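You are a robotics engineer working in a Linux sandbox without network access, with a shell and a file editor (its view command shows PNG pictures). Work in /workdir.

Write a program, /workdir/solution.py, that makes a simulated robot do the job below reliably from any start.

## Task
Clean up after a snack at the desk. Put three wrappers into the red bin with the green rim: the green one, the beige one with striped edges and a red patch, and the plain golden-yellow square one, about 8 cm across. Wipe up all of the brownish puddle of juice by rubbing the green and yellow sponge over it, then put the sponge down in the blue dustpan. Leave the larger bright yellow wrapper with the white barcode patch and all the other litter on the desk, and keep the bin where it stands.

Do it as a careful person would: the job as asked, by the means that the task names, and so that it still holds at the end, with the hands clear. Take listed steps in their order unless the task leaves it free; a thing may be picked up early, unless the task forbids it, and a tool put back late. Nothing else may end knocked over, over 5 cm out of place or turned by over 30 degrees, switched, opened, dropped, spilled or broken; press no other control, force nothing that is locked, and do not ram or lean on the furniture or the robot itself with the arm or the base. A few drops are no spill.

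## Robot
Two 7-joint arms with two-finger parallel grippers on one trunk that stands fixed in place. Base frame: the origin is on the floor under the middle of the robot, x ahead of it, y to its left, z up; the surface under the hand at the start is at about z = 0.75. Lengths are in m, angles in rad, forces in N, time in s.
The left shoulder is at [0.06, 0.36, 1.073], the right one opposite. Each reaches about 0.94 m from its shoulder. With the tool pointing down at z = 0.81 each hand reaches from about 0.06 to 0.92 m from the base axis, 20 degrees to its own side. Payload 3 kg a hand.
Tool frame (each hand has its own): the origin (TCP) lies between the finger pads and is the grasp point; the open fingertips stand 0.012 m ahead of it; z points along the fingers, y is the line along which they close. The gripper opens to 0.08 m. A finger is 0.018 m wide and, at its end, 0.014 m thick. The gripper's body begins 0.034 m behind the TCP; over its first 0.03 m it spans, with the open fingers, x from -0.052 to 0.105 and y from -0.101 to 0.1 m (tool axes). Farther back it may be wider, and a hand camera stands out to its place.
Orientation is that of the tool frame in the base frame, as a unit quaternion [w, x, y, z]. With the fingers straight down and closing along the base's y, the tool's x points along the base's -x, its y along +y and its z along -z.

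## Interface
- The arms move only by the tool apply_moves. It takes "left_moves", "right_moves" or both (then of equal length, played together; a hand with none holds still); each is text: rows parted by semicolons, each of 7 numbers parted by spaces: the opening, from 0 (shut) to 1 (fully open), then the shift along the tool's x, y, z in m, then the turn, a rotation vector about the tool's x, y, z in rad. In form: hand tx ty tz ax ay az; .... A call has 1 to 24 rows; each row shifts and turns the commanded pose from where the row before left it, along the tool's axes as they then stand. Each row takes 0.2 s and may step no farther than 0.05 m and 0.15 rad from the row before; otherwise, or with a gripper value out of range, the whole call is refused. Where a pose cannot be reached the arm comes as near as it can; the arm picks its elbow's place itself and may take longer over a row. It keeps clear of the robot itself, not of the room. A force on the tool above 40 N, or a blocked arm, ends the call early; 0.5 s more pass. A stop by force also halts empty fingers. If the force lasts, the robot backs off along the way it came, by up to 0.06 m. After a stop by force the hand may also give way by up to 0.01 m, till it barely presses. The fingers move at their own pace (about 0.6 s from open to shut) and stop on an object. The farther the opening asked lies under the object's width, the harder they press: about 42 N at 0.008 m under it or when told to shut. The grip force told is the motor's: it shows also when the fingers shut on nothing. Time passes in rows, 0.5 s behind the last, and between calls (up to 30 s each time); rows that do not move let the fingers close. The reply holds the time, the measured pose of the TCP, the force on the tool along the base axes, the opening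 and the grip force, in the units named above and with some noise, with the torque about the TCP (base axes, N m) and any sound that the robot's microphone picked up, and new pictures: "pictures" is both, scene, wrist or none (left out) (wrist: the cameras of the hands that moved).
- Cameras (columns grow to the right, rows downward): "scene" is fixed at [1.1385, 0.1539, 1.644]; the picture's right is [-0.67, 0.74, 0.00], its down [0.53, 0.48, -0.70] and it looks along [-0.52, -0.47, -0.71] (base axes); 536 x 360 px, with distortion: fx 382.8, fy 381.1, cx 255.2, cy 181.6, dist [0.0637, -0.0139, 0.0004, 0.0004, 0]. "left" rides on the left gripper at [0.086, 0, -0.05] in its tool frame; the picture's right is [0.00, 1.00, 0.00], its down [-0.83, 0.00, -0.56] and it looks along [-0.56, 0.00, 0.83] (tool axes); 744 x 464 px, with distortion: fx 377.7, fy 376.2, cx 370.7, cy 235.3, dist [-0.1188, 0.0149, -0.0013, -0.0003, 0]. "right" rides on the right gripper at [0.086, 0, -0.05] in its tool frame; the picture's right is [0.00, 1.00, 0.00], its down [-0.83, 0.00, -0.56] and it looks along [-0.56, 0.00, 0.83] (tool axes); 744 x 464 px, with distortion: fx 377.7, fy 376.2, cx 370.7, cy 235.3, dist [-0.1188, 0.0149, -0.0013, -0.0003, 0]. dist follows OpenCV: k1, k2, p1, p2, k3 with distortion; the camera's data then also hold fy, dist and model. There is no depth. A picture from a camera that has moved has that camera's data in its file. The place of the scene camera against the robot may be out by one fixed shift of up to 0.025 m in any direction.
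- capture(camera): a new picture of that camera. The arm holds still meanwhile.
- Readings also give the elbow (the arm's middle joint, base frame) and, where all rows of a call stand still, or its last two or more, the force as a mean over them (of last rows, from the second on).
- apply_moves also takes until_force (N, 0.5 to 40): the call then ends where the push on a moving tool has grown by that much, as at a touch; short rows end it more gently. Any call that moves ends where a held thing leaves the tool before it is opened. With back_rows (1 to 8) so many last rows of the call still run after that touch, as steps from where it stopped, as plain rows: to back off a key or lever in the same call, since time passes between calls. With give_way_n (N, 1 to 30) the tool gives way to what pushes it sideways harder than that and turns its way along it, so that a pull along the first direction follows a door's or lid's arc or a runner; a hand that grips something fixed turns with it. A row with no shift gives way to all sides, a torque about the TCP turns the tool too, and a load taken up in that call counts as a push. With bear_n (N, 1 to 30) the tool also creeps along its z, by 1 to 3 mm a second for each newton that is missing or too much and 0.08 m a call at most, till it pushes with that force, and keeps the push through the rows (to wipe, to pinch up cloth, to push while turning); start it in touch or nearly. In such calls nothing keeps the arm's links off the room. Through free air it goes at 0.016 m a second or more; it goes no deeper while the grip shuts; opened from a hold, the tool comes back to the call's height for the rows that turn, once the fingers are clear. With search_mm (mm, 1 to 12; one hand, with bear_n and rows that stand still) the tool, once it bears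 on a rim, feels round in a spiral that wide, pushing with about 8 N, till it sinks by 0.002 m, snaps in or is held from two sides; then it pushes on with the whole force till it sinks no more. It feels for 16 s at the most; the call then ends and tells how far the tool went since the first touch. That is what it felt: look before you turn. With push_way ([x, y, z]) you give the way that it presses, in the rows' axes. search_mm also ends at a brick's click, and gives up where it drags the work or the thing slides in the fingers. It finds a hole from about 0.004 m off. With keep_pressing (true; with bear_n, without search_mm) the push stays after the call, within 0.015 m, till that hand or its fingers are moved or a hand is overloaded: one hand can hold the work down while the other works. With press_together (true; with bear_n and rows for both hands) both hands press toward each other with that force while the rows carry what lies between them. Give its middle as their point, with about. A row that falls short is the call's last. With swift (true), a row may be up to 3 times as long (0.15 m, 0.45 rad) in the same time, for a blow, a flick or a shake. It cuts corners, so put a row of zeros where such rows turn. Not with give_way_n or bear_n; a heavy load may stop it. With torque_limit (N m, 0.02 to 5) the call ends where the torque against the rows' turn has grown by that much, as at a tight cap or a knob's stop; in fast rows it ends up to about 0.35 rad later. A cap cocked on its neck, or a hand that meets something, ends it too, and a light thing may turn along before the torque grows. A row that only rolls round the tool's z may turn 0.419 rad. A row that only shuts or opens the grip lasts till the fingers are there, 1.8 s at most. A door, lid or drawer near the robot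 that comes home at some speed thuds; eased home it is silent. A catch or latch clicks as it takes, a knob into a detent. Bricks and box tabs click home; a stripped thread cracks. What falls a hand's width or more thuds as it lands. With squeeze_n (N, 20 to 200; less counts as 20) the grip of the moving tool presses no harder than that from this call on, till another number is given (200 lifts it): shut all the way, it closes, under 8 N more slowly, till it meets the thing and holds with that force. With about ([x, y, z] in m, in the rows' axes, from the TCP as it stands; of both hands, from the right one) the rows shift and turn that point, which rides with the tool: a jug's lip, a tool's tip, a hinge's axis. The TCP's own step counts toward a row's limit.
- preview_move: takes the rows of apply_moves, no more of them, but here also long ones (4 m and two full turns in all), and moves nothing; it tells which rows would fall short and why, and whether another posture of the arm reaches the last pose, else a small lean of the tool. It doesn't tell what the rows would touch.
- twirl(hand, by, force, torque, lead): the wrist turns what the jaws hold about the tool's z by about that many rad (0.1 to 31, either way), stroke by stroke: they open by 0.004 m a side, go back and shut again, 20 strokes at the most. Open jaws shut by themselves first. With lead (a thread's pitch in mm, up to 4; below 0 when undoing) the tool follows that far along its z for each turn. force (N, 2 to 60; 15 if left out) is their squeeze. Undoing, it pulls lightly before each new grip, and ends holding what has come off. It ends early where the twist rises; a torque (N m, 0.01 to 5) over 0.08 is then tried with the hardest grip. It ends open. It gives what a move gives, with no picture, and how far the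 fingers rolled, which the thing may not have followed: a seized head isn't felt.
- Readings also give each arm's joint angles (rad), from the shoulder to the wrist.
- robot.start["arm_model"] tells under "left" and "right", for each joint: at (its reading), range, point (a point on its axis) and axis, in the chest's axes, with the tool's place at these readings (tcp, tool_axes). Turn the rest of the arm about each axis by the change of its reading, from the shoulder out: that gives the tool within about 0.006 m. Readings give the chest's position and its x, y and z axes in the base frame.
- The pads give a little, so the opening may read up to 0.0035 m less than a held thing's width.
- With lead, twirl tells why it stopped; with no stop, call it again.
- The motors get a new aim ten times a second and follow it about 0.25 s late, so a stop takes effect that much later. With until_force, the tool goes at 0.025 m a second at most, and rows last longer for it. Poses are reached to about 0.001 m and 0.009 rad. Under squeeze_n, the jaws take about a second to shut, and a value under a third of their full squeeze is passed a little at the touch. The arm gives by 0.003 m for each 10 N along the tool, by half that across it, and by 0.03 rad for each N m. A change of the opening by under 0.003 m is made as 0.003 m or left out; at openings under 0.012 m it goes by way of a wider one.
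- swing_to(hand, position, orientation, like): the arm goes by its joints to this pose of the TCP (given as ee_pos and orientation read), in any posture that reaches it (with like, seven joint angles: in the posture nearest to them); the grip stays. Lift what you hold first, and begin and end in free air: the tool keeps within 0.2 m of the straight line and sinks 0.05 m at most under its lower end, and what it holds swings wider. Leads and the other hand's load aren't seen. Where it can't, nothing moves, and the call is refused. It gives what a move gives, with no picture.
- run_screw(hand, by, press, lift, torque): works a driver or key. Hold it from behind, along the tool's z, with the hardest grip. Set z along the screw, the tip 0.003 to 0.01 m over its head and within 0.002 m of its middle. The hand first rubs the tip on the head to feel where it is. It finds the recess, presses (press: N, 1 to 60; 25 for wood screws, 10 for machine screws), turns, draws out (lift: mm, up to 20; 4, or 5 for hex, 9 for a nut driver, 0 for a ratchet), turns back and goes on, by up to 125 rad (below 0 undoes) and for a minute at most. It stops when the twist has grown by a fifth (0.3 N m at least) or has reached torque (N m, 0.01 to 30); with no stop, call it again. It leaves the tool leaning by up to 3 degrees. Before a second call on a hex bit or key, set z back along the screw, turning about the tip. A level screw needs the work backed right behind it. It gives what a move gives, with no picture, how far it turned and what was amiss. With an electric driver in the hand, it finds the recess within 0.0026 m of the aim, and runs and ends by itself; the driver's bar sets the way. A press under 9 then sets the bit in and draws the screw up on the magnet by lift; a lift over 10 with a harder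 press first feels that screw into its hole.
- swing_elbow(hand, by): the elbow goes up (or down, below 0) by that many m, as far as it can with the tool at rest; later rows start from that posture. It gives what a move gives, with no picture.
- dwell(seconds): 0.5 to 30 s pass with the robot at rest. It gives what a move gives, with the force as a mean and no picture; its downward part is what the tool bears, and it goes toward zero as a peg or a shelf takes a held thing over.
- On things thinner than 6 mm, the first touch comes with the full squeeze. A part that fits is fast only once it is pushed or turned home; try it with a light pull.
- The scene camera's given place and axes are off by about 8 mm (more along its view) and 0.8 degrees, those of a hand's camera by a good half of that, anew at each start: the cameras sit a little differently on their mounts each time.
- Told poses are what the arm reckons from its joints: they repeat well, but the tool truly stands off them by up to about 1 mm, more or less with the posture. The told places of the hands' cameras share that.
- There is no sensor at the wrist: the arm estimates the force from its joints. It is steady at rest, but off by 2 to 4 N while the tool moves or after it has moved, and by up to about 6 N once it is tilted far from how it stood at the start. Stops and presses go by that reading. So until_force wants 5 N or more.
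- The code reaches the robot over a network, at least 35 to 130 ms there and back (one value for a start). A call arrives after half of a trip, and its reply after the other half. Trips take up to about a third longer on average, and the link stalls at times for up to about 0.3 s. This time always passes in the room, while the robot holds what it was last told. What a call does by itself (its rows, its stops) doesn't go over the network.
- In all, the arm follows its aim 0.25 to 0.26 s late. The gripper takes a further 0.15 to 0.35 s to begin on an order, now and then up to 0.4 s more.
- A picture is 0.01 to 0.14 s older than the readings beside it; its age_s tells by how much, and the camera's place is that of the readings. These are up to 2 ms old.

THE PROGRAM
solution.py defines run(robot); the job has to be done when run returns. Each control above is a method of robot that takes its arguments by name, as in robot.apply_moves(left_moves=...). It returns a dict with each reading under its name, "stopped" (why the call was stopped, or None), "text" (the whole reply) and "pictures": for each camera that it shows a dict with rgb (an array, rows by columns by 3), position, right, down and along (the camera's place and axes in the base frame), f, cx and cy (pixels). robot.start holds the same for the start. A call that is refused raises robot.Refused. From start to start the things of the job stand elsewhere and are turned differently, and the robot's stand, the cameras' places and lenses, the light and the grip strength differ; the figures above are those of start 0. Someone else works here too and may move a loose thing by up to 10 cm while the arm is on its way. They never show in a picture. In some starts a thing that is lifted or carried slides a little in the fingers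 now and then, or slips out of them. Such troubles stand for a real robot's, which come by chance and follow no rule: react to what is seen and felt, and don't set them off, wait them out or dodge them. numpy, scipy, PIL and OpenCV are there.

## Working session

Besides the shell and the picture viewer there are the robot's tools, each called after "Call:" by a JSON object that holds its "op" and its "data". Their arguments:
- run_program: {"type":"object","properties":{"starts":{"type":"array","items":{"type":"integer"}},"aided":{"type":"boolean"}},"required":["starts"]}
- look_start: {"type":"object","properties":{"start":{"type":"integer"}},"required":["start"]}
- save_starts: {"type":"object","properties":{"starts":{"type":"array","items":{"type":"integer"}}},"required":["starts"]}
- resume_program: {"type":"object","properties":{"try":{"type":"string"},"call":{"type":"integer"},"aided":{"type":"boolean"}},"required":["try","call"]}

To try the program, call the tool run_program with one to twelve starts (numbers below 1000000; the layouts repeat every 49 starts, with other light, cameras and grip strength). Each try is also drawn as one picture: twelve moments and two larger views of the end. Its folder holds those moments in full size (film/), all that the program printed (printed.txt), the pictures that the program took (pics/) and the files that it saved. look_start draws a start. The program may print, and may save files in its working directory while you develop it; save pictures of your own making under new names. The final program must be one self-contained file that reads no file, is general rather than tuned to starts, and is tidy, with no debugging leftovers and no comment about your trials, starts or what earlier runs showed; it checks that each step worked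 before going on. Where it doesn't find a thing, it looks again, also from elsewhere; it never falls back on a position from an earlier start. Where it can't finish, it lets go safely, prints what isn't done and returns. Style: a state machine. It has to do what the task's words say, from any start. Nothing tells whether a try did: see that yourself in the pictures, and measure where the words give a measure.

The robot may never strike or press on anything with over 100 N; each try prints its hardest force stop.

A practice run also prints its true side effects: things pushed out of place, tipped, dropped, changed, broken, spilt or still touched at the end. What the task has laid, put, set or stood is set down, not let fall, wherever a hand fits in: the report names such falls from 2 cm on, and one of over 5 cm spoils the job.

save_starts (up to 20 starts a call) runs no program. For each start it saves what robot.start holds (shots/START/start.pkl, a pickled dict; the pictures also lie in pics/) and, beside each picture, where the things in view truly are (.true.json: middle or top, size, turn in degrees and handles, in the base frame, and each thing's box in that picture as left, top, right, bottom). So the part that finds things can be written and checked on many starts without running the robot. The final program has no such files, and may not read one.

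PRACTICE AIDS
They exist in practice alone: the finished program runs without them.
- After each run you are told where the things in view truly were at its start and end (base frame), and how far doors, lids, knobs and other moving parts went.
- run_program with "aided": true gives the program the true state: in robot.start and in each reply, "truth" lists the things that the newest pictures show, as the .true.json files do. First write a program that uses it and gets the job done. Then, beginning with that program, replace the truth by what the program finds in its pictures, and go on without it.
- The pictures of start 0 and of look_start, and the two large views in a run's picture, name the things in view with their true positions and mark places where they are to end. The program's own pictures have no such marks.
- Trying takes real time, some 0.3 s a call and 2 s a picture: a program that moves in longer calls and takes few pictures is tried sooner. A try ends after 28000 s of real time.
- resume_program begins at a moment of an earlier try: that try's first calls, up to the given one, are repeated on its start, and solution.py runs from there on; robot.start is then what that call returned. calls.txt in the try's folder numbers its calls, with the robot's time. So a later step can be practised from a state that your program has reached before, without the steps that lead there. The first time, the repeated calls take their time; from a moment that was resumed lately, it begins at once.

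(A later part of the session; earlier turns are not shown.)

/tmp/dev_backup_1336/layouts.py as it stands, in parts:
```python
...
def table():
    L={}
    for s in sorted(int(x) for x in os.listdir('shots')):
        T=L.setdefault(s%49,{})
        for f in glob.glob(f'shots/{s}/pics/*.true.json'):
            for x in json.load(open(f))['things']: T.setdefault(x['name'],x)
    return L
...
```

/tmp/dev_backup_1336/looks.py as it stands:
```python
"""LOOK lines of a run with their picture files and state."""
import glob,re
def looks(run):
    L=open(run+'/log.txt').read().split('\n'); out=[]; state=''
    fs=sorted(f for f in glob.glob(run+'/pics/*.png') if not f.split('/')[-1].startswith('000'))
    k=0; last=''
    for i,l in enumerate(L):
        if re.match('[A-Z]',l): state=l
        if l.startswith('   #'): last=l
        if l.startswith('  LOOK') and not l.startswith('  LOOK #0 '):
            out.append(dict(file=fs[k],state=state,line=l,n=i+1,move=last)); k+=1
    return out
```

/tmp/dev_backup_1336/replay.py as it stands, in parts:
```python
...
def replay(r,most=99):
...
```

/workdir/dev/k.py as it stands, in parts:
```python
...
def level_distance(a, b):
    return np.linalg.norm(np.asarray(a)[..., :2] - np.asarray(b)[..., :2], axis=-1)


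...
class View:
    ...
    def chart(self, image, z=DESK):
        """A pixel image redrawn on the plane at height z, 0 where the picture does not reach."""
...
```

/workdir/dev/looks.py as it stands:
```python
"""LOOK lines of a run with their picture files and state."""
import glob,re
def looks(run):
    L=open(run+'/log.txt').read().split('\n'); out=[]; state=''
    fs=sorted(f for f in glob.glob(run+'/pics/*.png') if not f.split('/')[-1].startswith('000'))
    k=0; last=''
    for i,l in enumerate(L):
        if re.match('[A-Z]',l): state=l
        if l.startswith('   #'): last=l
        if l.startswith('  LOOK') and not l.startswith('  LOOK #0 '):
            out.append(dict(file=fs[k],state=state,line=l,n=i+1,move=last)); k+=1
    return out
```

```bash
cd /workdir/dev; cat p6_job.py
```

```text
# ---------------------------------------------------------------------------------------- job

# The colours by which each wrapper shows in the bin.
WRAPPERS = {"green wrapper": [GREEN], "beige wrapper": [BEIGE, TEAL, PALE],
            "golden wrapper": [YELLOW, BROWN]}
JOBS = {**{name: f"the {name} is not in the bin" for name in WRAPPERS},
        "puddle": "the puddle is not wiped up", "sponge": "the sponge is not in the dustpan"}
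# The places to search, as x, y and how far off the vertical to look at them.
SEARCH_PLACES = [(0.50, -0.10, 0.0), (0.90, 0.00, 0.5), (0.80, -0.55, 0.3),
                 (0.70, 0.25, 0.2), (0.40, -0.50, 0.0), (0.35, 0.15, 0.0)]
SIDES = (0.0, 0.6, -0.6)
SLANT_PAST_WRAPPER = 0.29
SLANT_PAST_SPONGE = 0.21
FIRM_GRIP = 5.5
REGRIP_AFTER = 2
MOST_SETBACKS = 7


class State(Enum):
    START = auto()
    SURVEY = auto()
    CHOOSE = auto()
    PINCH_WRAPPER = auto()
    DISCARD_WRAPPER = auto()
    CHECK_BIN = auto()
    TAKE_SPONGE = auto()
    WIPE = auto()
    CHECK_PUDDLE = auto()
    STOW_SPONGE = auto()
    CHECK_DUSTPAN = auto()
    SET_ASIDE = auto()
    RECOVER = auto()
    FINISH = auto()
    DONE = auto()


class Cleanup:
    """The state machine. Each state is the method of its name, which returns the next state."""

    def __init__(self, robot):
        self.robot = robot
        self.arms = [Arm(robot, "right"), Arm(robot, "left")]
        self.arm = self.taker = self.arms[1]
        self.scene = Scene()
        self.job, self.done, self.setbacks = None, set(), Counter()
        self.last_places = {}
        self.in_bin, self.in_bin_before = None, {}
        self.grip = self.stain = None

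    def run(self):
        state = State.START
        while state is not State.DONE:
            try:
                state = getattr(self, state.name.lower())()
            except (Trouble, self.robot.Refused) as trouble:
                print(f"{state.name}: {trouble}")
                self.setbacks[self.job] += 1
                state = self.after_trouble(state, trouble)
        for job, complaint in JOBS.items():
            if job not in self.done:
                print(f"Not done: {complaint}.")

    def after_trouble(self, state, trouble):
        if self.setbacks[self.job] > 2 * MOST_SETBACKS:
            return State.DONE if state is State.FINISH else State.FINISH
        stuck = isinstance(trouble, OutOfReach) and self.arm.load is not None
        return State.SET_ASIDE if stuck and state is not State.SET_ASIDE else State.RECOVER

    # Choosing an arm and moving it.

    def other(self, arm):
        return self.arms[arm is self.arms[0]]

    def nearer_arm(self, place):
        return min(self.arms, key=lambda arm: level_distance(place, arm.kinematics.shoulder))

    def best_arm(self, planner, preferred):
        """The preferred arm with its plan, unless the other arm's plan is much better."""
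        plan = planner(preferred)
        if plan.cost > 4:
            alternative = planner(self.other(preferred))
            if alternative.cost + 4 < plan.cost:
                return self.other(preferred), alternative
        return preferred, plan

    def travel(self, pose):
        """Goes to a pose; where that fails, once more with the wrist righted or from higher up."""
        arm, berth = self.arm, travelling(self.arm, self.scene, 0.03)
        try:
            arm.travel(pose, berth)
        except OutOfReach:
            if arm.flipped():
                arm.unflip()
            else:
                arm.travel(fit_pose(plan_hover(arm, self.scene, arm.pose)), berth)
            arm.travel(pose, berth)

    def use(self, arm):
        """Only one arm is out over the desk at a time."""
        if arm is not self.arm:
            self.travel(self.arm.rest)
            self.arm = arm

    def go(self, plan, above=0.0):
        self.travel(raised(fit_pose(plan), above))

    def hover_over(self, plan):
        """Goes over the planned pose, with the elbow up if the arm will have little room there."""
        self.go(plan_hover(self.arm, self.scene, fit_pose(plan)))
        postures, _ = self.arm.kinematics.solve(plan.pose[None])
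        if link_clearance(postures, obstacles(self.scene))[0] < 0.05:
            self.arm.raise_elbow()

    def carry_to(self, plan):
        """Brings the load from above to a hop over the planned pose."""
        self.hover_over(plan)
        self.go(plan, above=HOP)

    # Looking.

    def look(self):
        arm = self.arm
        width = float(arm.read("gripper_width"))
        return self.scene.take_in(arm.side, arm.picture(), width, arm.load)

    def look_at(self, place, reach, side=0.0, **how):
        """Looks at a place, after each setback from another side."""
        load = self.arm.load
        if load is not None:
            how["slant"] = SLANT_PAST_SPONGE if load.name == "sponge" else SLANT_PAST_WRAPPER
        elif level_distance(place, self.arm.kinematics.shoulder) > 0.95:
            self.use(self.nearer_arm(place))
        swerve = side + SIDES[self.setbacks[self.job] % len(SIDES)]
        self.go(plan_look(self.arm, self.scene, place, reach, swerve=swerve, **how))
        return self.look()

    def forget(self, name, place=None):
        thing = self.scene.things.pop(name, None)
        if place is not None or thing is not None:
            self.last_places[name] = at_height(thing.centre if place is None else place, DESK)

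    def search(self, name):
        """The thing as last seen. If it is not known, looks where it was, then everywhere."""
        views = [(np.array([x, y, DESK]), 0.5, 0.0, tilt) for x, y, tilt in SEARCH_PLACES]
        if name in self.last_places:
            views[:0] = [(self.last_places[name], 0.36, side, 0.0) for side in (0.0, -0.8)]
        for place, reach, side, tilt in views:
            if name not in self.scene.things:
                with suppress(OutOfReach):
                    self.look_at(place, reach, side, tilt=tilt)
        return self.scene.things.get(name)

    def find(self, name):
        if self.search(name) is None:
            raise Trouble(f"the {name} is nowhere to be seen")
        return self.scene.things[name]

    def inspect(self, name, reach):
        """A fresh, close sighting of a thing."""
        for side in SIDES:
            if name not in self.last_places:
                self.find(name)
            self.forget(name)
            _, seen = self.look_at(self.last_places[name], reach, side)
            if name in seen and seen[name].whole:
                break
        return self.find(name)

    def confirm(self, name, reach):
        """Looks past the load whether a thing still stands where it was seen."""
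        for side, more in zip(SIDES, (0.0, 0.08, 0.12)):
            if name in self.look_at(self.find(name).centre, reach + more, side)[1]:
                return
        raise OutOfReach(f"the {name} cannot be seen past the {self.arm.load.name}")

    def strays(self):
        """The wrappers that were thought to be in the bin and have been seen on the desk since."""
        return self.done & WRAPPERS.keys() & self.scene.things.keys()

    def in_dustpan(self, sponge):
        return pan_overhang(self.find("dustpan"), sponge.centre, sponge.yaw, sponge.half) < 0.012

    def look_into_bin(self, side=0.0):
        view, _ = self.look_at(at_height(self.find("bin").centre, DESK + 0.12), 0.36, side)
        return bin_contents(view, self.find("bin").centre)

    # Handling.

    def approach(self, name, planner):
        """Hovers over a thing till a last look shows it where it was thought to be."""
        for _ in range(4):
            thing = self.find(name)
            arm, plan = self.best_arm(lambda arm: planner(arm, thing), self.taker)
            if plan.cost >= UNFIT:
                self.forget(name)
                raise Trouble(f"the {name} is out of reach")
            self.use(arm)
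            self.hover_over(plan)
            self.forget(name)
            _, seen = self.look()
            if name in seen and level_distance(seen[name].centre, thing.centre) < 0.03:
                plan = planner(arm, seen[name])
                self.go(plan, above=HOP)
                return seen[name], plan
        raise Trouble(f"the {name} does not stay in sight")

    def lift(self, load):
        self.forget(load.name)
        if not self.arm.holds():
            raise Trouble(f"the fingers missed the {load.name}")
        self.arm.load = load
        self.arm.hop(HOP)

    def put_down(self, plan, opening):
        """Lowers the load till it rests, lets go and leaves it."""
        self.carry_to(plan)
        if self.arm.touch_down(plan.pose, beyond=0.003) > 0.015:
            raise Trouble(f"the {self.arm.load.name} met something on its way down")
        self.forget(self.arm.load.name, self.arm.pose)
        self.arm.let_go(opening)
        self.arm.hop(HOP + 0.003)
        self.arm.opening = FULL_OPENING

    # The states.

    def start(self):
        """Reads the first pictures and makes room for the right arm."""
        for arm in self.arms:
            self.scene.take_in(arm.side, self.robot.start["pictures"][arm.side], FULL_OPENING)
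        self.use(self.arms[0])
        return State.SURVEY

    def survey(self):
        """Looks at the bin and at what stands around and behind it."""
        self.look_at(self.find("bin").centre + 0.15 * heading(0.3), 0.5, tilt=0.7)
        if self.in_bin is None:
            self.in_bin = self.look_into_bin()
        self.search("dustpan")
        return State.CHOOSE

    def choose(self):
        """Takes the first job that is still open."""
        load = self.arm.load
        if self.stain is None and load is None:
            self.done -= self.strays()
        waiting = [job for job in JOBS
                   if job not in self.done and self.setbacks[job] < MOST_SETBACKS]
        if not waiting:
            return State.FINISH if load is None else State.SET_ASIDE
        self.job = waiting[0]
        if load is None:
            return State.PINCH_WRAPPER if self.job in WRAPPERS else State.TAKE_SPONGE
        if load.name in WRAPPERS:
            return State.DISCARD_WRAPPER if load.name == self.job else State.SET_ASIDE
        return State.WIPE if self.job == "puddle" else State.STOW_SPONGE

    def pinch_wrapper(self):
        """Presses both fingertips on the desk and gathers the wrapper between them."""
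        if self.search(self.job) is None:
            return State.CHECK_BIN
        self.taker = self.nearer_arm(self.find("bin").centre)
        wrapper, plan = self.approach(self.job,
                                      lambda arm, thing: plan_pinch(arm, self.scene, thing))
        if self.arm.touch_down(plan.pose, beyond=0.012) > 0.012:
            raise Trouble("the fingers met something on their way down")
        self.arm.set_fingers(0.0, bear_n=4, squeeze_n=20)
        if self.arm.read("gripper_width") > 0.012:
            raise Trouble("the fingers shut on something thick")
        middle = self.arm.rotation.T @ (wrapper.centre - self.arm.pose[:3])
        self.lift(Load(self.job, 0.7 * middle + [0, 0, 0.018], np.eye(3),
                       np.array([0.05, 0.04, 0.022]), give=0.012))
        return State.DISCARD_WRAPPER

    def discard_wrapper(self):
        """Lets the wrapper go inside the bin's mouth."""
        self.confirm("bin", 0.24)
        plan = plan_drop(self.arm, self.scene, self.arm.load.centre)
        self.go(plan, above=0.08)
        if self.arm.touch_down(plan.pose, beyond=0.0, force=12) > 0.01:
            raise Trouble("the hand met something over the bin")
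        self.last_places[self.job] = at_height(plan.pose, DESK)
        felt = self.arm.holds()
        self.arm.let_go()
        self.arm.hop(0.06)
        if not felt:
            raise Trouble(f"the {self.job} may have been lost on the way")
        return State.CHECK_BIN

    def check_bin(self):
        """The wrapper is in the bin if its colours show there or more of the floor is covered."""
        before = self.in_bin_before.setdefault(self.job, self.in_bin)
        for side in SIDES:
            contents = self.look_into_bin(side)
            if self.job in self.scene.things:
                raise Trouble(f"the {self.job} lies beside the bin")
            gain = contents - before
            covered = side == 0 and gain[RED] + gain[UNSEEN] < -0.0006
            if covered or gain[WRAPPERS[self.job]].sum() > 0.0001:
                self.in_bin = contents
                self.done.add(self.job)
                return State.CHOOSE
        raise Trouble(f"the {self.job} does not show in the bin")

    def take_sponge(self):
        """Grips the sponge in a way that will also let it be laid into the dustpan."""
        pan = self.inspect("dustpan", 0.38)
        if self.job == "puddle" and self.stain is None:
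            self.inspect("puddle", 0.36)
            if self.strays():
                return State.CHOOSE
        if self.job == "sponge" and self.in_dustpan(self.find("sponge")):
            return State.CHECK_DUSTPAN
        half = self.find("sponge").half
        self.taker = self.nearer_arm(pan.centre)
        stows = [plan_stow(self.taker, self.scene, half, lean, GRIP_OFFSETS) for lean in GRIP_LEANS]
        sponge, plan = self.approach(
            "sponge", lambda arm, thing: plan_sponge_grip(arm, self.scene, thing, stows))
        if self.arm.touch_down(plan.pose, beyond=0.0) > 0.005:
            raise Trouble("the fingers met something on their way down")
        self.arm.set_fingers(1.05 * sponge.half[1], squeeze_n=200)
        self.grip = SpongeGrip(sponge.half, plan.values["lean"], plan.values["offset"])
        self.lift(self.grip.load())
        if self.setbacks[self.job] < 2 and not self.arm.presses(FIRM_GRIP):
            self.arm.touch_down(plan.pose, beyond=0.0)
            self.arm.let_go()
            raise Trouble("the sponge is badly gripped")
        return State.CHOOSE

    def wipe(self):
        """Rubs in ovals with the sponge a little squashed, the fingertips clear of the desk."""
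        stain = self.stain = self.find("puddle")
        plan = plan_wipe(self.arm, self.scene, stain, self.grip)
        self.carry_to(plan)
        squash = 0.005 if self.setbacks[self.job] else 0.003
        if self.arm.touch_down(plan.pose, beyond=squash, force=12) > 0.012:
            raise Trouble("the sponge met something on its way down")
        yaw, angles = plan.pose[3], np.linspace(0, 4 * np.pi, MOST_ROWS + 1)[1:]
        radii = wiping_radii(stain, yaw, self.grip.half)
        middle = raised(plan.pose, max(self.arm.pose[2] - plan.pose[2] - 0.002, -squash))
        for way in (1, -1, 1, -1):
            path = np.tile(middle, (MOST_ROWS, 1))
            path[:, :3] += along(yaw, radii[0] * np.cos(angles), way * radii[1] * np.sin(angles))
            self.arm.follow(path)
        self.arm.hop(HOP)
        return State.CHECK_PUDDLE

    def check_puddle(self):
        """Whatever film is left where the puddle was becomes the stain to wipe next."""
        stain = self.stain
        film, unseen = np.zeros_like(stain.mask), stain.mask
        for side in SIDES:
            view, _ = self.look_at(at_height(CHART[unseen].mean(axis=0), DESK), 0.19, side)
            more_film, hidden = juice_left(view, self.scene.desk_chart(view), stain)
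            film, unseen = film | more_film, unseen & hidden
            if unseen.sum() < 0.1 * stain.mask.sum():
                break
        else:
            raise Trouble("the puddle's place cannot be seen")
        if film.any():
            middle = at_height(CHART[film].mean(axis=0), DESK)
            self.scene.things["puddle"] = Sighting(middle, 0.0, mask=film)
            raise Trouble("some juice is left")
        self.forget("puddle")
        self.done.add("puddle")
        return State.CHOOSE

    def stow_sponge(self):
        """Sets the sponge down on the dustpan's floor."""
        if self.arm is not self.taker:
            return State.SET_ASIDE
        self.confirm("dustpan", 0.3)
        half, lean, offset = self.grip.half, self.grip.lean, self.grip.offset
        self.put_down(plan_stow(self.arm, self.scene, half, lean, (offset, offset)),
                      2 * half[1] + 0.012)
        return State.CHECK_DUSTPAN

    def check_dustpan(self):
        if not self.in_dustpan(self.inspect("sponge", 0.34)):
            raise Trouble("the sponge is not within the dustpan")
        self.done.add("sponge")
        return State.CHOOSE

    def set_aside(self):
        """Lays the load on bare desk, to be taken anew by the arm that suits the next step."""
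        self.setbacks[self.job] += 1
        grip = self.grip if self.arm.load.name == "sponge" else None
        self.put_down(plan_set_aside(self.arm, self.scene, self.taker, grip), FULL_OPENING)
        return State.SURVEY

    def recover(self):
        """Backs off upwards. An empty hand opens and looks about; a load may be gripped anew."""
        if self.arm.load is None:
            self.arm.let_go()
        with suppress(OutOfReach):
            self.arm.hop(headroom(self.arm, self.scene))
        if self.arm.load is None:
            return State.SURVEY
        return State.SET_ASIDE if self.setbacks[self.job] == REGRIP_AFTER else State.CHOOSE

    def finish(self):
        """Leaves the hands empty and clear of the desk."""
        if self.arm.load is not None:
            with suppress(Trouble):
                self.set_aside()
            self.arm.let_go()
        self.travel(self.arm.rest)
        return State.DONE


def run(robot):
    Cleanup(robot).run()
```

```bash
cd /workdir/dev; cat replay.py; cat /tmp/pud.py; cat layouts.py; ls /workdir /workdir/shots | head -120
```

```text
"""Replays the looks of runs through the current perception; prints differences from the log."""
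import sys,glob,json,re; sys.path.insert(0,'dev')
from evalsee import *
from looks import looks
W=Load('x',np.array([0,0,0.028]),np.eye(3),np.array([0.05,0.04,0.022]),0.012)
def replay(r,most=99):
    sc=Scene(); text=open(r+'/log.txt').read().split('\n')
    for side in ('right','left'): sc.take_in(side,load(r+'/pics/000_%s.png'%side),0.08)
    for l in looks(r)[:most]:
        side='right' if 'right' in l['file'] else 'left'
        w=float(re.search(r' w(-?[\d.]+)',l['move'])[1]); ld=None
        if w<0.01: ld=W
        elif w<0.06:
            g=[t for t in text[:l['n']] if 'plan_sponge_grip' in t][-1]; g=eval(re.search(r'\{.*\}',g)[0]); ld=SpongeGrip(SPONGE_HALF,g['lean'],g['offset']).load()
        v,seen=sc.take_in(side,load(l['file']),w,ld)
        yield l,sc,v,seen
if __name__=='__main__':
  for r in sorted(sum((glob.glob('runs/'+a+'*') for a in sys.argv[1:]),[])):
    o=r[5:]; rails=set()
    for l,sc,v,seen in replay(r,30):
        old={m[0]:(float(m[1]),float(m[2])) for m in re.findall(r'([a-z]+)\[(-?[\d.]+) (-?[\d.]+)\]',l['line'].split('|')[1]) if m[0]!='rail'}
        new={n.split()[0]:t.centre for n,t in seen.items()}; n=re.search(r'#\d+',l['line'])[0]
        d=['-'+k for k in old if k not in new]+['+'+k for k in new if k not in old]+['%s%.0f'%(k,1000*level_distance(old[k],new[k])) for k in new if k in old and level_distance(old[k],new[k])>0.02]
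        if d: o+=' '+n+','.join(d)
        if 'rail' in sc.things: rails.add(round(sc.things['rail'].centre[0],2))
    print(o,'rail',sorted(float(x) for x in rails),flush=True)
import sys,glob,re; sys.path.insert(0,'/workdir/dev')
from replay import *
for l,sc,v,seen in replay('runs/034_start2530',30):
    if 'puddle' in seen:
        t=seen['puddle']; hsv=[np.median(v.chart(v.hsv[...,k].copy())[t.mask]) for k in range(3)]
        print(l['line'][:12],np.round(t.centre[:2],3),'area %.1f doubt %.4f'%(t.mask.sum()*.04,t.doubt),np.round(hsv,2),list(seen),'kept',np.round(sc.things['puddle'].centre[:2],3))
        if t.centre[0]>0.5:
            im=v.picture['rgb'][:,:,::-1]; montage([im,PAL[v.labels]],'view/a.png',2,0.8)
import json,glob,os,numpy as np,pickle
def table():
    L={}
    for s in sorted(int(x) for x in os.listdir('shots')):
        T=L.setdefault(s%49,{})
        for f in glob.glob(f'shots/{s}/pics/*.true.json'):
            for x in json.load(open(f))['things']: T.setdefault(x['name'],x)
    return L
if __name__=='__main__':
    L=table(); names=set()
    for k in range(49):
        T=L[k]; names|=set(T)
        def c(n):
            return '(%.2f,%5.2f)'%tuple(T[n]['centre'][:2]) if n in T else '    --      '
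        sp=T['sponge']; co=np.array(sp['corners']); d=[co[1]-co[0],co[2]-co[1]]; d=max(d,key=lambda v:np.linalg.norm(v[:2]))
        print('%2d'%k,'bin',c('red bin'),'tof',c('toffee wrapper'),'pea',c('pea snack wrapper'),'cake',c('cake wrapper'),'sp',c('sponge'),'%4d'%(np.degrees(np.arctan2(d[1],d[0]))%180),'pan',c('desk dustpan'),'%4d'%T['desk dustpan']['yaw'],'cap',c('pink star cap'))
    print(names)
/workdir:
__pycache__
dev
pics
runs
shots
solution.py
start0
view

/workdir/shots:
0
1
10
100
1001
1002
1003
1004
1005
1006
1007
1008
1009
1010
1011
1012
1013
1014
1015
1016
1017
1018
1019
104
11
110
12
120
13
14
15
16
17
18
19
2
20
20020
20021
20022
20023
20024
20025
20026
20027
20028
20029
20030
20031
20032
20033
20034
20035
20036
20037
20038
20039
21
22
23
24
25
26
27
28
29
3
30
300040
300041
300042
300043
300044
300045
300046
300047
300048
300049
300050
300051
300052
300053
300054
300055
300056
300057
300058
300059
31
32
33
34
35
36
37
38
39
4
40
41
42
43
44
45
46
47
48
49
5
```

```bash
cd /workdir; cat dev/p4_plan.py dev/p5_arm.py
```

```text
# ----------------------------------------------------------------------------------- planning

UNFIT = 100.0
LEAST_CLEARANCE = 0.003
PASSING_CLEARANCE = 0.010
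HOP = 0.025
SPONGE_GRIP_DEPTH = 0.006


class Trouble(Exception):
    """A step did not work out."""


class OutOfReach(Trouble):
    """The arm has no clear pose or way to where it should go."""


@dataclass
class Plan:
    pose: np.ndarray
    cost: float
    values: dict


def fit_pose(plan):
    if plan.cost >= UNFIT:
        raise OutOfReach("no pose is both clear and in reach")
    return plan.pose


def placed(points, thing):
    """Points of a thing's own frame in the base frame; heights stay as they are."""
    return points @ turned(UP * thing.yaw).T + at_height(thing.centre, 0.0)


def surface_points(name, thing):
    """Points on the outside of a thing that the arms have to keep off."""
    if name == "bin":
        wall = [(0.073 + 0.13 * h, DESK + h) for h in np.arange(0.02, 0.17, 0.024)]
        rim = [(BIN_RIM, BIN_TOP - 0.026), (BIN_RIM - 0.002, BIN_TOP - 0.007),
               (BIN_RIM - 0.012, BIN_TOP), (BIN_MOUTH, BIN_TOP - 0.007)]
        return np.vstack([ring(thing.centre, radius, z) for radius, z in wall + rim])
    if name == "tumbler":
        wall = [(0.06, z) for z in np.arange(DESK + 0.04, CAP_HEIGHT + 0.01, 0.028)]
        return np.vstack([ring(thing.centre, radius, z, 0.02)
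                          for radius, z in wall + [(0.035, CAP_HEIGHT + 0.04)]])
    if name == "rail":
        profile = [(0, -0.07), (0, -0.035), *np.linspace((0, 0), (0.12, 0.22), 7)]
        bars = [chain((x, -0.6, z), (x, 0.6, z), spacing=0.02) for x, z in profile]
        return placed(np.vstack(bars) + RAIL_TOP * UP, thing)
    if name == "dustpan":
        (x, y), walls = PAN_HALF, []
        for top in (DESK + PAN_WALL, DESK + PAN_WALL / 2):
            walls.append(chain((-x, -y, DESK), (x - 0.028, -y, top), (x, -y, top), (x, y, top),
                               (x - 0.028, y, top), (-x, y, DESK)))
        top = DESK + PAN_WALL - 0.003
        handle = [chain((x, side, top), (x + PAN_HANDLE, side, top)) for side in (-0.008, 0.008)]
        return placed(np.vstack(walls + handle), thing)
    if name == "sponge":
        x, y, top = thing.half * [1, 1, 2] + DESK * UP
        return placed(chain((x, y, top), (-x, y, top), (-x, -y, top), (x, -y, top), (x, y, top)),
                      thing)
    if name == "large wrapper":
        edge = CHART[thing.mask & ~shrunk(thing.mask, CELL)][::4]
        return np.column_stack([edge, np.full(len(edge), DESK + 0.012)])
    return np.zeros((0, 3))


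def obstacles(scene, but=None):
    return np.vstack([np.zeros((0, 3))] + [surface_points(name, thing)
                                           for name, thing in scene.things.items() if name != but])


def crowding(clearance, margin):
    """The cost of coming nearer to something than the margin."""
    return 3 * np.maximum(1 - clearance / margin, 0) ** 2


def unfit(excess):
    """A prohibitive cost wherever a bound is exceeded, sloping back towards that bound."""
    return np.where(excess > 0, UNFIT * (1 + 10 * excess), 0)


def covers(mask, places):
    cells = np.round((places[..., :2] - CHART_ORIGIN) / CELL).astype(int)
    cells = np.clip(cells, 0, np.array(mask.shape) - 1)
    return mask[cells[..., 0], cells[..., 1]]


def strain(arm, postures, shortfall):
    """The cost of joints near their limits, of poses out of reach and of a wrist that may flip.

    A wrist that is nearly straight may flip when the hand leans out of the arm's plane.
    """
    angles, kinematics = postures.angles, arm.kinematics
    slack = np.minimum(angles - kinematics.low, kinematics.high - angles)
    across = heading(bearing(postures.joints[:, 5] - kinematics.shoulder) + np.pi / 2)
    sideways = (postures.rotation[:, :, 2] * across).sum(axis=1)
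    return (0.2 * crowding(slack, 0.3).sum(axis=1) + unfit(shortfall - 0.0015)
            + 60 * np.maximum(0.45 - angles[:, 5], 0) * sideways ** 2)


@dataclass
class Berth:
    """The room that a hand wants from the points, also when it is `hop` higher."""
    points: np.ndarray
    margin: float
    opening: float = FULL_OPENING
    load: Load = None
    hop: float = 0.0

    def clearance(self, pose, postures=None):
        least = hand_clearance(pose, self.opening, self.points)
        if self.hop:
            above = hand_clearance(raised(pose, self.hop), self.opening, self.points)
            least = np.minimum(least, above)
        if self.load is not None:
            least = np.minimum(least, self.load.clearance(pose, self.points) + self.load.give)
        if postures is not None:
            least = np.minimum(least, link_clearance(postures, self.points))
        return least


def travelling(arm, scene, margin):
    """The berth of a hand as it is now, with whatever it holds."""
    return Berth(obstacles(scene, but=arm.load and arm.load.name), margin, arm.opening, arm.load)


def headroom(arm, scene):
    """How far, up to a little over a hop, the hand can rise without nearing what is above it."""
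    rises, points = np.linspace(0, HOP + 0.005, 7), obstacles(scene, but="sponge")
    pose = np.array([raised(arm.pose, rise) for rise in rises])
    clearance = hand_clearance(pose, arm.opening, points[points[:, 2] > arm.pose[2] + 0.02])
    clear = clearance >= min(clearance[0] - 0.001, LEAST_CLEARANCE)
    return rises[np.logical_and.accumulate(clear)].max()


def best_pose(arm, place, describe, berth, **ranges):
    """Searches the hand's yaw and the named ranges for the cheapest clear pose in reach.

    `describe(yaw, **values)` gives the poses and what they cost for the purpose at hand.
    """
    low, high = np.array([(arm.kinematics.low[6], arm.kinematics.high[6]), *ranges.values()]).T
    scale = (high - low) * np.r_[0.4, np.ones(len(ranges))]
    tried = RANDOM.uniform(low, high, (1500, len(low)))
    tried[::2, 1:] = (tried[::2, 1:] + (low + high)[1:]) / 3
    for spread in (0.12, 0.07, 0.04, 0.02, 0.0):
        values = dict(zip(ranges, tried[:, 1:].T))
        pose, cost = describe(arm.kinematics.yaw_at(place, tried[:, 0]), **values)
        postures, shortfall = arm.kinematics.solve(pose)
        clearance = berth.clearance(pose, postures)
        cost = (cost + crowding(clearance, berth.margin) + unfit(LEAST_CLEARANCE - clearance)
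                + strain(arm, postures, shortfall) + 0.12 * np.abs(pose[:, 3] - arm.pose[3]))
        elite = np.argsort(cost)[:20]
        offspring = np.tile(tried[elite], (15, 1))
        offspring += RANDOM.normal(0, spread, offspring.shape) * scale
        tried = np.clip(np.vstack([tried[elite], offspring]), low, high)
    best = elite[0]
    return Plan(pose[best], cost[best], {name: value[best] for name, value in values.items()})


def spans(start, end):
    """How far apart two poses are, with turns counted by how far they swing the hand's body."""
    return np.linalg.norm((end - start) * [1, 1, 1, 0.11, 0.2, 0.2], axis=-1)


def detours(start, goal):
    """Poses beside and above the straight way."""
    offsets = [-0.12, -0.05, 0, 0.05, 0.12]
    share, turn, x, y, rise = combinations([0, 0.5, 1], [0, 1], offsets, offsets,
                                           [0.0, 0.06, 0.09, 0.16, 0.28])
    turn = np.where(share == 0.5, turn, share)
    vias = start + np.column_stack([share] * 3 + [turn] * 3) * (goal - start)
    top = max(start[2], goal[2])
    vias[:, :2] += np.column_stack([x, y])
    vias[:, 2] = np.where(rise > 0, top + rise - 0.06, vias[:, 2])
    bottom, ceiling = min(start[2], goal[2]) - 0.001, max(1.2, top) + 0.001
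    return np.unique(vias[(vias[:, 2] > bottom) & (vias[:, 2] < ceiling)], axis=0)


def route(arm, goal, berth):
    """The poses to pass on the way to the goal: straight there, or by one point aside or above."""
    start, ends = arm.pose, np.array([arm.pose, goal])
    postures, end_shortfall = arm.kinematics.solve(ends)
    end_clearance = berth.clearance(ends, postures)

    def judge(vias, samples, with_links):
        """The cost of each way, and by how much it comes nearer to things than it need."""
        share = np.linspace(0, 1, samples)[:, None]
        pose = np.concatenate([start + share * (vias[:, None] - start),
                               goal + share * (vias[:, None] - goal)], axis=1).reshape(-1, 6)
        postures = None
        shortfall = np.linalg.norm(wrist_of(pose) - arm.kinematics.shoulder, axis=1) - WRIST_RANGE
        if with_links:
            postures, shortfall = arm.kinematics.solve(pose)
        clearance = berth.clearance(pose, postures)
        # Near a tight end the way may be as tight as that end.
        eased = np.min(end_clearance - 0.002
                       + 0.12 * np.maximum(spans(pose[:, None], ends) - 0.02, 0), axis=1)
        faults = (unfit(np.minimum(eased, PASSING_CLEARANCE) - clearance)
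                  + unfit(shortfall - max(0.003, end_shortfall[0] + 0.001)))
        crowded = crowding(clearance, berth.margin).reshape(len(vias), 2, samples)
        lengths = np.stack([spans(start, vias), spans(vias, goal)], axis=1)
        climb = np.maximum(vias[:, 2] - ends[:, 2].max(), 0) * (berth.load is not None)
        cost = ((lengths * (1 + 3 * crowded.mean(axis=2))).sum(axis=1) + 3 * climb
                + 0.2 * crowded.max(axis=(1, 2)) + faults.reshape(len(vias), -1).max(axis=1))
        return cost, np.max(np.minimum(eased, berth.margin) - clearance)

    cost, encroachment = judge(ends.mean(axis=0)[None], 24, True)
    if cost[0] < UNFIT and encroachment <= 0:
        return [goal]
    vias = detours(start, goal)
    for batch in np.split(np.argsort(judge(vias, 7, False)[0]), [25, 75, 150])[:3]:
        cost, _ = judge(vias[batch], 24, True)
        if cost.min() < UNFIT:
            return [vias[batch[cost.argmin()]], goal]
    raise OutOfReach("there is no clear way for the arm")


def plan_look(arm, scene, target, reach, slant=CAMERA_SLANT, tilt=0.0, swerve=0.0):
    """A pose that shows the target `slant` off the fingers' line, `tilt` off the vertical."""
    berth = travelling(arm, scene, 0.05)
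    tall = berth.points[berth.points[:, 2] > target[2] + 0.07]

    def describe(yaw, ahead, aside, further):
        pose = poses(target, yaw, ahead, aside)
        sight = np.array([-np.sin(slant), 0, np.cos(slant)])
        pose = carrying(pose, CAMERA_PLACE + sight * (reach * further)[:, None], target)
        eye = pose[:, :3] + tool_axes(pose) @ CAMERA_PLACE
        off = np.arccos(np.clip((eye[:, 2] - target[2]) / (reach * further), -1, 1))
        facing = yaw - bearing(target - arm.kinematics.shoulder) - swerve
        hidden = crowding(segment_clearance(eye, target + 0 * eye, tall), 0.06)
        return pose, (2 * (off - tilt) ** 2 + aside ** 2 + 0.5 * facing ** 2
                      + 4 * (further - 1) ** 2 + hidden)

    return best_pose(arm, target, describe, berth,
                     ahead=(-0.5, 0.6), aside=(-0.4, 0.4), further=(0.8, 1.3))


def plan_hover(arm, scene, pose):
    """A pose a hand's width over this one."""
    def describe(yaw, x, y, z):
        hover = pose + np.column_stack([x, y, z, np.zeros((len(x), 3))])
        return hover, (x ** 2 + y ** 2 + (z - 0.11) ** 2) / 0.06 ** 2

    return best_pose(arm, pose[:3], describe, travelling(arm, scene, 0.03),
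                     x=(-0.07, 0.07), y=(-0.07, 0.07), z=(0.08, 0.14))


def plan_pinch(arm, scene, wrapper):
    """Both fingertips on the desk, on either side of the wrapper or on top of it."""
    inner = shrunk(wrapper.mask, 0.012)
    footing = scene.bare | grown(wrapper.mask, 0.016)

    def describe(yaw, lean, ahead, aside):
        spot = at_height(wrapper.centre, DESK + 0.002) + along(yaw, ahead, aside)
        tips = spot + along(yaw, 0.0, np.array([[-0.06], [-0.045], [0.045], [0.06]]))
        pose = carrying(poses(spot, yaw, lean), [0, 0, FINGERTIP],
                        spot + 0.008 * np.abs(lean)[:, None] * UP)
        return pose, ((lean / 0.35) ** 2 + (ahead / 0.022) ** 2 + (aside / 0.014) ** 2
                      + 0.4 * (~covers(footing, tips)).sum(axis=0) + 5 * ~covers(inner, spot))

    return best_pose(arm, wrapper.centre, describe, Berth(obstacles(scene), 0.025, hop=HOP),
                     lean=(-0.52, 0.52), ahead=(-0.04, 0.04), aside=(-0.03, 0.03))


def plan_drop(arm, scene, held_at):
    """The fingers in the bin's mouth, as low as the hand's body allows."""
    mouth = scene.things["bin"].centre

    def describe(yaw, ahead, aside, x, y, z):
        place = mouth + np.column_stack([x, y, z])
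        pose = carrying(poses(mouth, yaw, ahead, aside), held_at, place)
        return pose, ((ahead ** 2 + aside ** 2) / 0.6 ** 2 + (x ** 2 + y ** 2) / 0.018 ** 2
                      + 25 * (pose[:, 2] - mouth[2] + 0.02))

    return best_pose(arm, mouth, describe, Berth(obstacles(scene), 0.018),
                     ahead=(-0.9, 0.9), aside=(-0.4, 0.4), x=(-0.03, 0.03), y=(-0.03, 0.03),
                     z=(-0.046, 0.04))


@dataclass
class SpongeGrip:
    """The hand leans by `lean` over the level sponge, whose middle is `offset` ahead of the TCP."""
    half: np.ndarray
    lean: float
    offset: float

    def pose(self, place, yaw, tilt=0.0, roll=0.0):
        """The hand's pose when the sponge rests on the level of `place`, its middle over it."""
        height = (2 * self.half[2] - SPONGE_GRIP_DEPTH + self.half[0] * np.abs(tilt)
                  - self.offset * tilt + self.half[1] * np.abs(roll) + 0 * yaw)
        return poses(place - along(yaw, self.offset) + UP * height[..., None], yaw,
                     self.lean + tilt, roll)

    def awkwardness(self):
        return (self.lean / 0.4) ** 2 + (self.offset / 0.022) ** 2

    def load(self):
        axes = tool_axes(poses(UP, 0.0, self.lean)).T
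        centre = axes @ [self.offset, 0, SPONGE_GRIP_DEPTH - self.half[2]]
        return Load("sponge", centre, axes, self.half, give=0.0)


GRIP_LEANS = np.linspace(-0.48, 0.48, 7)
GRIP_OFFSETS = (-0.026, 0.026)


def plan_sponge_grip(arm, scene, sponge, stows):
    """The fingers across the sponge's width; `stows` tell how each of the leans suits the pan."""
    stow_costs = [min(stow.cost, 20) for stow in stows]
    stow_offsets = [stow.values["offset"] for stow in stows]

    def describe(yaw, lean, offset, roll):
        skew = wrapped(yaw - sponge.yaw, np.pi)
        grip = SpongeGrip(sponge.half, lean, offset)
        position = grip.pose(at_height(sponge.centre, DESK), yaw - skew)[:, :3]
        shift = offset - np.interp(lean, GRIP_LEANS, stow_offsets)
        return poses(position, yaw, lean, roll), (
            np.interp(lean, GRIP_LEANS, stow_costs) - min(stow_costs) + (shift / 0.015) ** 2
            + (skew / 0.2) ** 2 + (roll / 0.15) ** 2 + unfit(np.abs(skew) - 0.36))

    berth = Berth(obstacles(scene, but="sponge"), 0.02, hop=HOP)
    return best_pose(arm, sponge.centre, describe, berth,
                     lean=GRIP_LEANS[[0, -1]], offset=GRIP_OFFSETS, roll=(-0.25, 0.25))


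def pan_overhang(pan, centre, yaw, half):
    """How far a box with this middle and yaw reaches past the dustpan's walls or its lip."""
    inside = np.abs((centre - pan.centre) @ turned(UP * pan.yaw))[..., :2]
    cosine, sine = np.abs(np.cos(yaw - pan.yaw)), np.abs(np.sin(yaw - pan.yaw))
    extent = np.stack([half[0] * cosine + half[1] * sine, half[0] * sine + half[1] * cosine], -1)
    return (inside + extent - PAN_HALF).max(axis=-1)


def plan_stow(arm, scene, half, lean, offsets):
    """The sponge on the dustpan's floor, gripped at this lean and within this range of offsets."""
    pan = scene.things["dustpan"]
    berth = Berth(obstacles(scene, but="sponge"), 0.012, 2 * half[1] + 0.012, hop=HOP)
    overhead = berth.points[berth.points[:, 2] > DESK + PAN_WALL + 0.002]

    def describe(yaw, x, y, tilt, roll, offset):
        held = SpongeGrip(half, lean, offset)
        place = placed(np.column_stack([x, y, 0 * x + DESK + PAN_FLOOR]), pan)
        overhang = pan_overhang(pan, place, yaw, half)
        shaft = box_clearance(place, turned(UP * yaw[:, None]),
                              [[-half, half + 0.1 * UP]], overhead)
        return held.pose(place, yaw, tilt, roll), (
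            held.awkwardness() + (x ** 2 + y ** 2) / 0.035 ** 2 + (tilt / 0.15) ** 2
            + (roll / 0.12) ** 2 + crowding(-overhang, 0.016) + unfit(overhang + 0.002)
            + 0.2 * crowding(shaft, 0.012))

    return best_pose(arm, pan.centre, describe, berth, x=(-0.036, 0.036), y=(-0.05, 0.05),
                     tilt=(-0.25, 0.25), roll=(-0.15, 0.15), offset=offsets)


def wiping_radii(stain, yaw, half):
    """The radii of the oval on which the sponge's middle has to go to cover all of a stain."""
    cells = CHART[stain.mask][::5] - stain.centre[:2].astype(np.float32)
    extent = np.stack([np.abs(heading(yaw + turn)[..., :2] @ cells.T).max(axis=-1)
                       for turn in (0, np.pi / 2)], axis=-1)
    return np.maximum(extent + 0.022 - half[:2], 0.018)


def plan_wipe(arm, scene, stain, grip):
    """The sponge on the middle of the stain, turned so that its rounds keep off other things.

    The wrist must not be bent backwards, or it creeps over into a flip during the rounds.
    """
    points = obstacles(scene, but="sponge")
    middle = at_height(stain.centre, DESK)

    def describe(yaw):
        radii = wiping_radii(stain, yaw, grip.half)
        swept = np.min([grip.load().clearance(
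            grip.pose(middle + along(yaw, *(radii * heading(angle)[:2]).T), yaw), points)
            for angle in np.arange(8) * np.pi / 4], axis=0)
        pose = grip.pose(middle, yaw)
        return pose, (crowding(swept, 0.04) + 20 * radii.max(axis=1)
                      + (np.minimum(arm.kinematics.wrist_bend(pose), 0) / 0.06) ** 2)

    return best_pose(arm, middle, describe, Berth(points, 0.05, arm.opening))


def plan_set_aside(arm, scene, taker, grip):
    """The load on bare desk, where the arm that is to take it next reaches well."""
    room = ndimage.distance_transform_edt(scene.bare_now()) * CELL
    berth = Berth(obstacles(scene, but=arm.load.name), 0.05, hop=HOP)
    here, shoulder = arm.pose[:3], taker.kinematics.shoulder

    def describe(yaw, x, y):
        spot = at_height(here, DESK) + np.column_stack([x, y, 0 * x])
        pose = grip.pose(spot, yaw) if grip else poses(spot + 0.025 * UP, yaw)
        askew = wrapped(yaw - bearing(spot - shoulder), np.pi)
        return pose, (2 * np.hypot(x, y) + crowding(covers(room, spot), 0.07) + askew ** 2
                      + unfit(0.02 - covers(room, spot))
                      + (np.maximum(level_distance(spot, shoulder) - 0.6, 0) / 0.1) ** 2)

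    return best_pose(arm, here, describe, berth, x=(-0.45, 0.45), y=(-0.45, 0.45))


# ------------------------------------------------------------------------------------- motion

MOST_ROWS = 24


class Arm:
    """One arm with its hand: where it is, what it holds, and its moves."""

    def __init__(self, robot, side):
        self.robot, self.side, self.reading = robot, side, robot.start
        self.kinematics = Kinematics(robot.start, side)
        self.opening = FULL_OPENING
        self.load = None
        shoulder = self.kinematics.shoulder
        self.rest = poses([shoulder[0] + 0.32, 1.2 * shoulder[1], DESK + 0.45], 0.0)

    def read(self, name):
        return np.array(self.reading[f"{self.side}_{name}"], float)

    @property
    def rotation(self):
        return Rotation.from_quat(np.roll(self.read("orientation"), -1)).as_matrix()

    @property
    def pose(self):
        position, fingers = self.read("ee_pos"), self.rotation[:, 2]
        lean = fingers[:2] / np.sinc(np.arccos(min(-fingers[2], 1.0)) / np.pi)
        upright = tool_axes(np.r_[position, 0.0, lean])
        about = self.kinematics.yaw_at(position, self.read("joint angles")[6])
        yaw = about + wrapped(np.arctan2(upright[:, 0] @ self.rotation[:, 1],
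                                         upright[:, 1] @ self.rotation[:, 1]) - about)
        return np.r_[position, yaw, lean]

    def flipped(self):
        """Whether the wrist has turned over, which leaves its joints little room."""
        return abs(self.read("joint angles")[4]) > np.pi / 2

    def presses(self, force):
        """Whether the fingers press this hard; a lower reading is taken again at rest."""
        if self.read("grasp_force") < force:
            self.play([self.pose] * 3)
        return self.read("grasp_force") >= force

    def holds(self):
        """Whether something keeps the fingers from closing as far as they were told."""
        return self.read("gripper_width") > 0.0003 and self.presses(1.5)

    def play(self, path, **options):
        """Runs one row for each pose of the path; returns why it was stopped, if it was."""
        position, rotation, rows = self.read("ee_pos"), self.rotation, []
        for pose, axes in zip(path, tool_axes(np.asarray(path))):
            row = [self.opening / FULL_OPENING, *rotation.T @ (pose[:3] - position),
                   *Rotation.from_matrix(rotation.T @ axes).as_rotvec()]
            rows.append(" ".join(f"{value:.5f}" for value in row))
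            position, rotation = pose[:3], axes
        moves = {f"{self.side}_moves": "; ".join(rows)}
        self.reading = self.robot.apply_moves(**moves, pictures="none", **options)
        return self.reading["stopped"]

    def steps_to(self, goal, step):
        change = goal - self.pose
        count = max(np.linalg.norm(change[:3]) / step,
                    (abs(change[3]) + np.linalg.norm(change[4:])) / 0.13)
        return np.linspace(self.pose, goal, int(count) + 2)[1:]

    def follow(self, path):
        """Plays a path, and makes sure that nothing was in its way and the load is still there."""
        stopped = self.play(path) or ""
        slipped = "left the tool" in stopped
        # One layer of foil is too thin to show in the opening.
        if self.load is not None and not self.holds() and (slipped or self.opening > 0):
            name, self.load = self.load.name, None
            raise Trouble(f"the {name} slipped out")
        if stopped and not slipped:
            raise Trouble(f"the arm was stopped: {stopped}")

    def move(self, goal, step):
        """Goes straight to a pose in rows of this length."""
        misses = 0
        while misses < 3:
            path = self.steps_to(goal, step)
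            self.follow(path[:MOST_ROWS])
            if spans(self.pose, goal) < 0.006:
                return
            misses += len(path) <= MOST_ROWS or spans(self.pose, path[MOST_ROWS - 1]) > 0.02
        raise OutOfReach("the arm fell short")

    def hop(self, height):
        self.move(raised(self.pose, height), 0.015)

    def travel(self, goal, berth):
        for pose in route(self, goal, berth):
            tight = berth.clearance(np.linspace(self.pose, pose, 20)).min() < 0.025
            self.move(pose, 0.02 if tight else 0.035)

    def raise_elbow(self):
        """Brings an elbow that has drifted aside back up to where the plans take it to be."""
        planned = self.kinematics.solve(self.pose[None])[0].joints[0, 3]
        for _ in range(3):
            elbow = self.read("elbow")
            if elbow[2] < planned[2] and np.linalg.norm(elbow - planned) > 0.04:
                with suppress(self.robot.Refused):
                    self.reading = self.robot.swing_elbow(hand=self.side, by=0.1)

    def unflip(self):
        """Leans the hand out, aside and upright again, which rolls a flipped wrist back."""
        pose, side = self.pose, np.sign(self.read("joint angles")[4])
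        aim = bearing(pose[:3] - self.kinematics.shoulder)
        for ahead, aside, height in ((0.55, 0.1, 0.08), (0.45, 0.45, 0.08), (0.1, 0.5, 0.08),
                                     (0.0, 0.3, 0.13)):
            lean = along(aim, ahead, side * aside)[:2]
            self.move(np.r_[pose[:2], DESK + height, pose[3], lean], 0.02)

    def touch_down(self, expected, beyond, force=5):
        """Sinks till it feels resistance, `beyond` the pose at most; returns how far over it."""
        heights = np.r_[np.arange(0.1, 0.004, -0.005), np.arange(0.003, -beyond - 0.001, -0.0015)]
        for _ in range(3):
            path = [raised(expected, h) for h in heights if expected[2] + h < self.pose[2] - 0.0005]
            stopped = path and self.play(path[:MOST_ROWS], until_force=force)
            if not stopped or self.pose[2] < expected[2] + 0.003:
                break
        return self.pose[2] - expected[2]

    def set_fingers(self, opening, **options):
        self.opening = opening
        for _ in range(3):
            before = self.read("gripper_width")
            stopped = self.play([self.pose] * 2, **options)
            width = self.read("gripper_width")
            if not stopped and min(abs(width - before), abs(width - opening)) < 0.005:
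                break

    def let_go(self, opening=FULL_OPENING):
        self.load = None
        self.set_fingers(opening)

    def picture(self):
        return self.robot.capture(camera=self.side)["pictures"][self.side]
```

```bash
cd /workdir; cat > /tmp/pud2.py <<'EOF'
import sys,glob,re; sys.path.insert(0,'/workdir/dev')
from replay import *
from multiprocessing import Pool
def one(r):
    out=[]
    for l,sc,v,seen in replay(r,30):
        if 'puddle' in seen:
            t=seen['puddle']; hsv=[np.median(v.chart(v.hsv[...,k].copy())[t.mask]) for k in range(3)]
            d={n:level_distance(t.centre,sc.things[n].centre) for n in ('sponge','golden wrapper','large wrapper') if n in sc.things}
            out.append((r[5:],l['line'][:8],np.round(t.centre[:2],3).tolist(),round(t.mask.sum()*.04,1),t.whole,np.round(hsv,2).tolist(),{k:round(float(x),3) for k,x in d.items()}))
    return out
if __name__=='__main__':
    rs=sorted(glob.glob('runs/03[1-4]_*'))
    import os; print(os.cpu_count(),len(rs))
    with Pool(os.cpu_count()) as p: res=p.map(one,rs)
    import pickle; pickle.dump(res,open('/tmp/pud2.pkl','wb'))
EOF
OMP_NUM_THREADS=1 timeout 570 python3 /tmp/pud2.py; python3 - <<'EOF'
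import sys; sys.path.insert(0,'/workdir/dev')
from layouts import *
L=table(); print(sorted(set(n for T in L.values() for n in T)))
EOF
```

```text
2 33
['cake wrapper', 'cupcake lid', 'desk dustpan', 'green bin ring', 'pea snack wrapper', 'pink star cap', 'red bin', 'sponge', 'toffee wrapper', 'wafer wrapper']multiprocessing.pool.RemoteTraceback: 
"""
Traceback (most recent call last):
  File "/tmp/pud2.py", line 6, in one
    for l,sc,v,seen in replay(r,30):
                       ~~~~~~^^^^^^
  File "/workdir/dev/replay.py", line 7, in replay
    sc=Scene(); text=open(r+'/log.txt').read().split('\n')
                     ~~~~^^^^^^^^^^^^^^
FileNotFoundError: [Errno 2] No such file or directory: 'runs/033_start2481/log.txt'
"""

The above exception was the direct cause of the following exception:

Traceback (most recent call last):
  File "/tmp/pud2.py", line 15, in <module>
    with Pool(os.cpu_count()) as p: res=p.map(one,rs)
                                        ~~~~~^^^^^^^^
FileNotFoundError: [Errno 2] No such file or directory: 'runs/033_start2481/log.txt'
```

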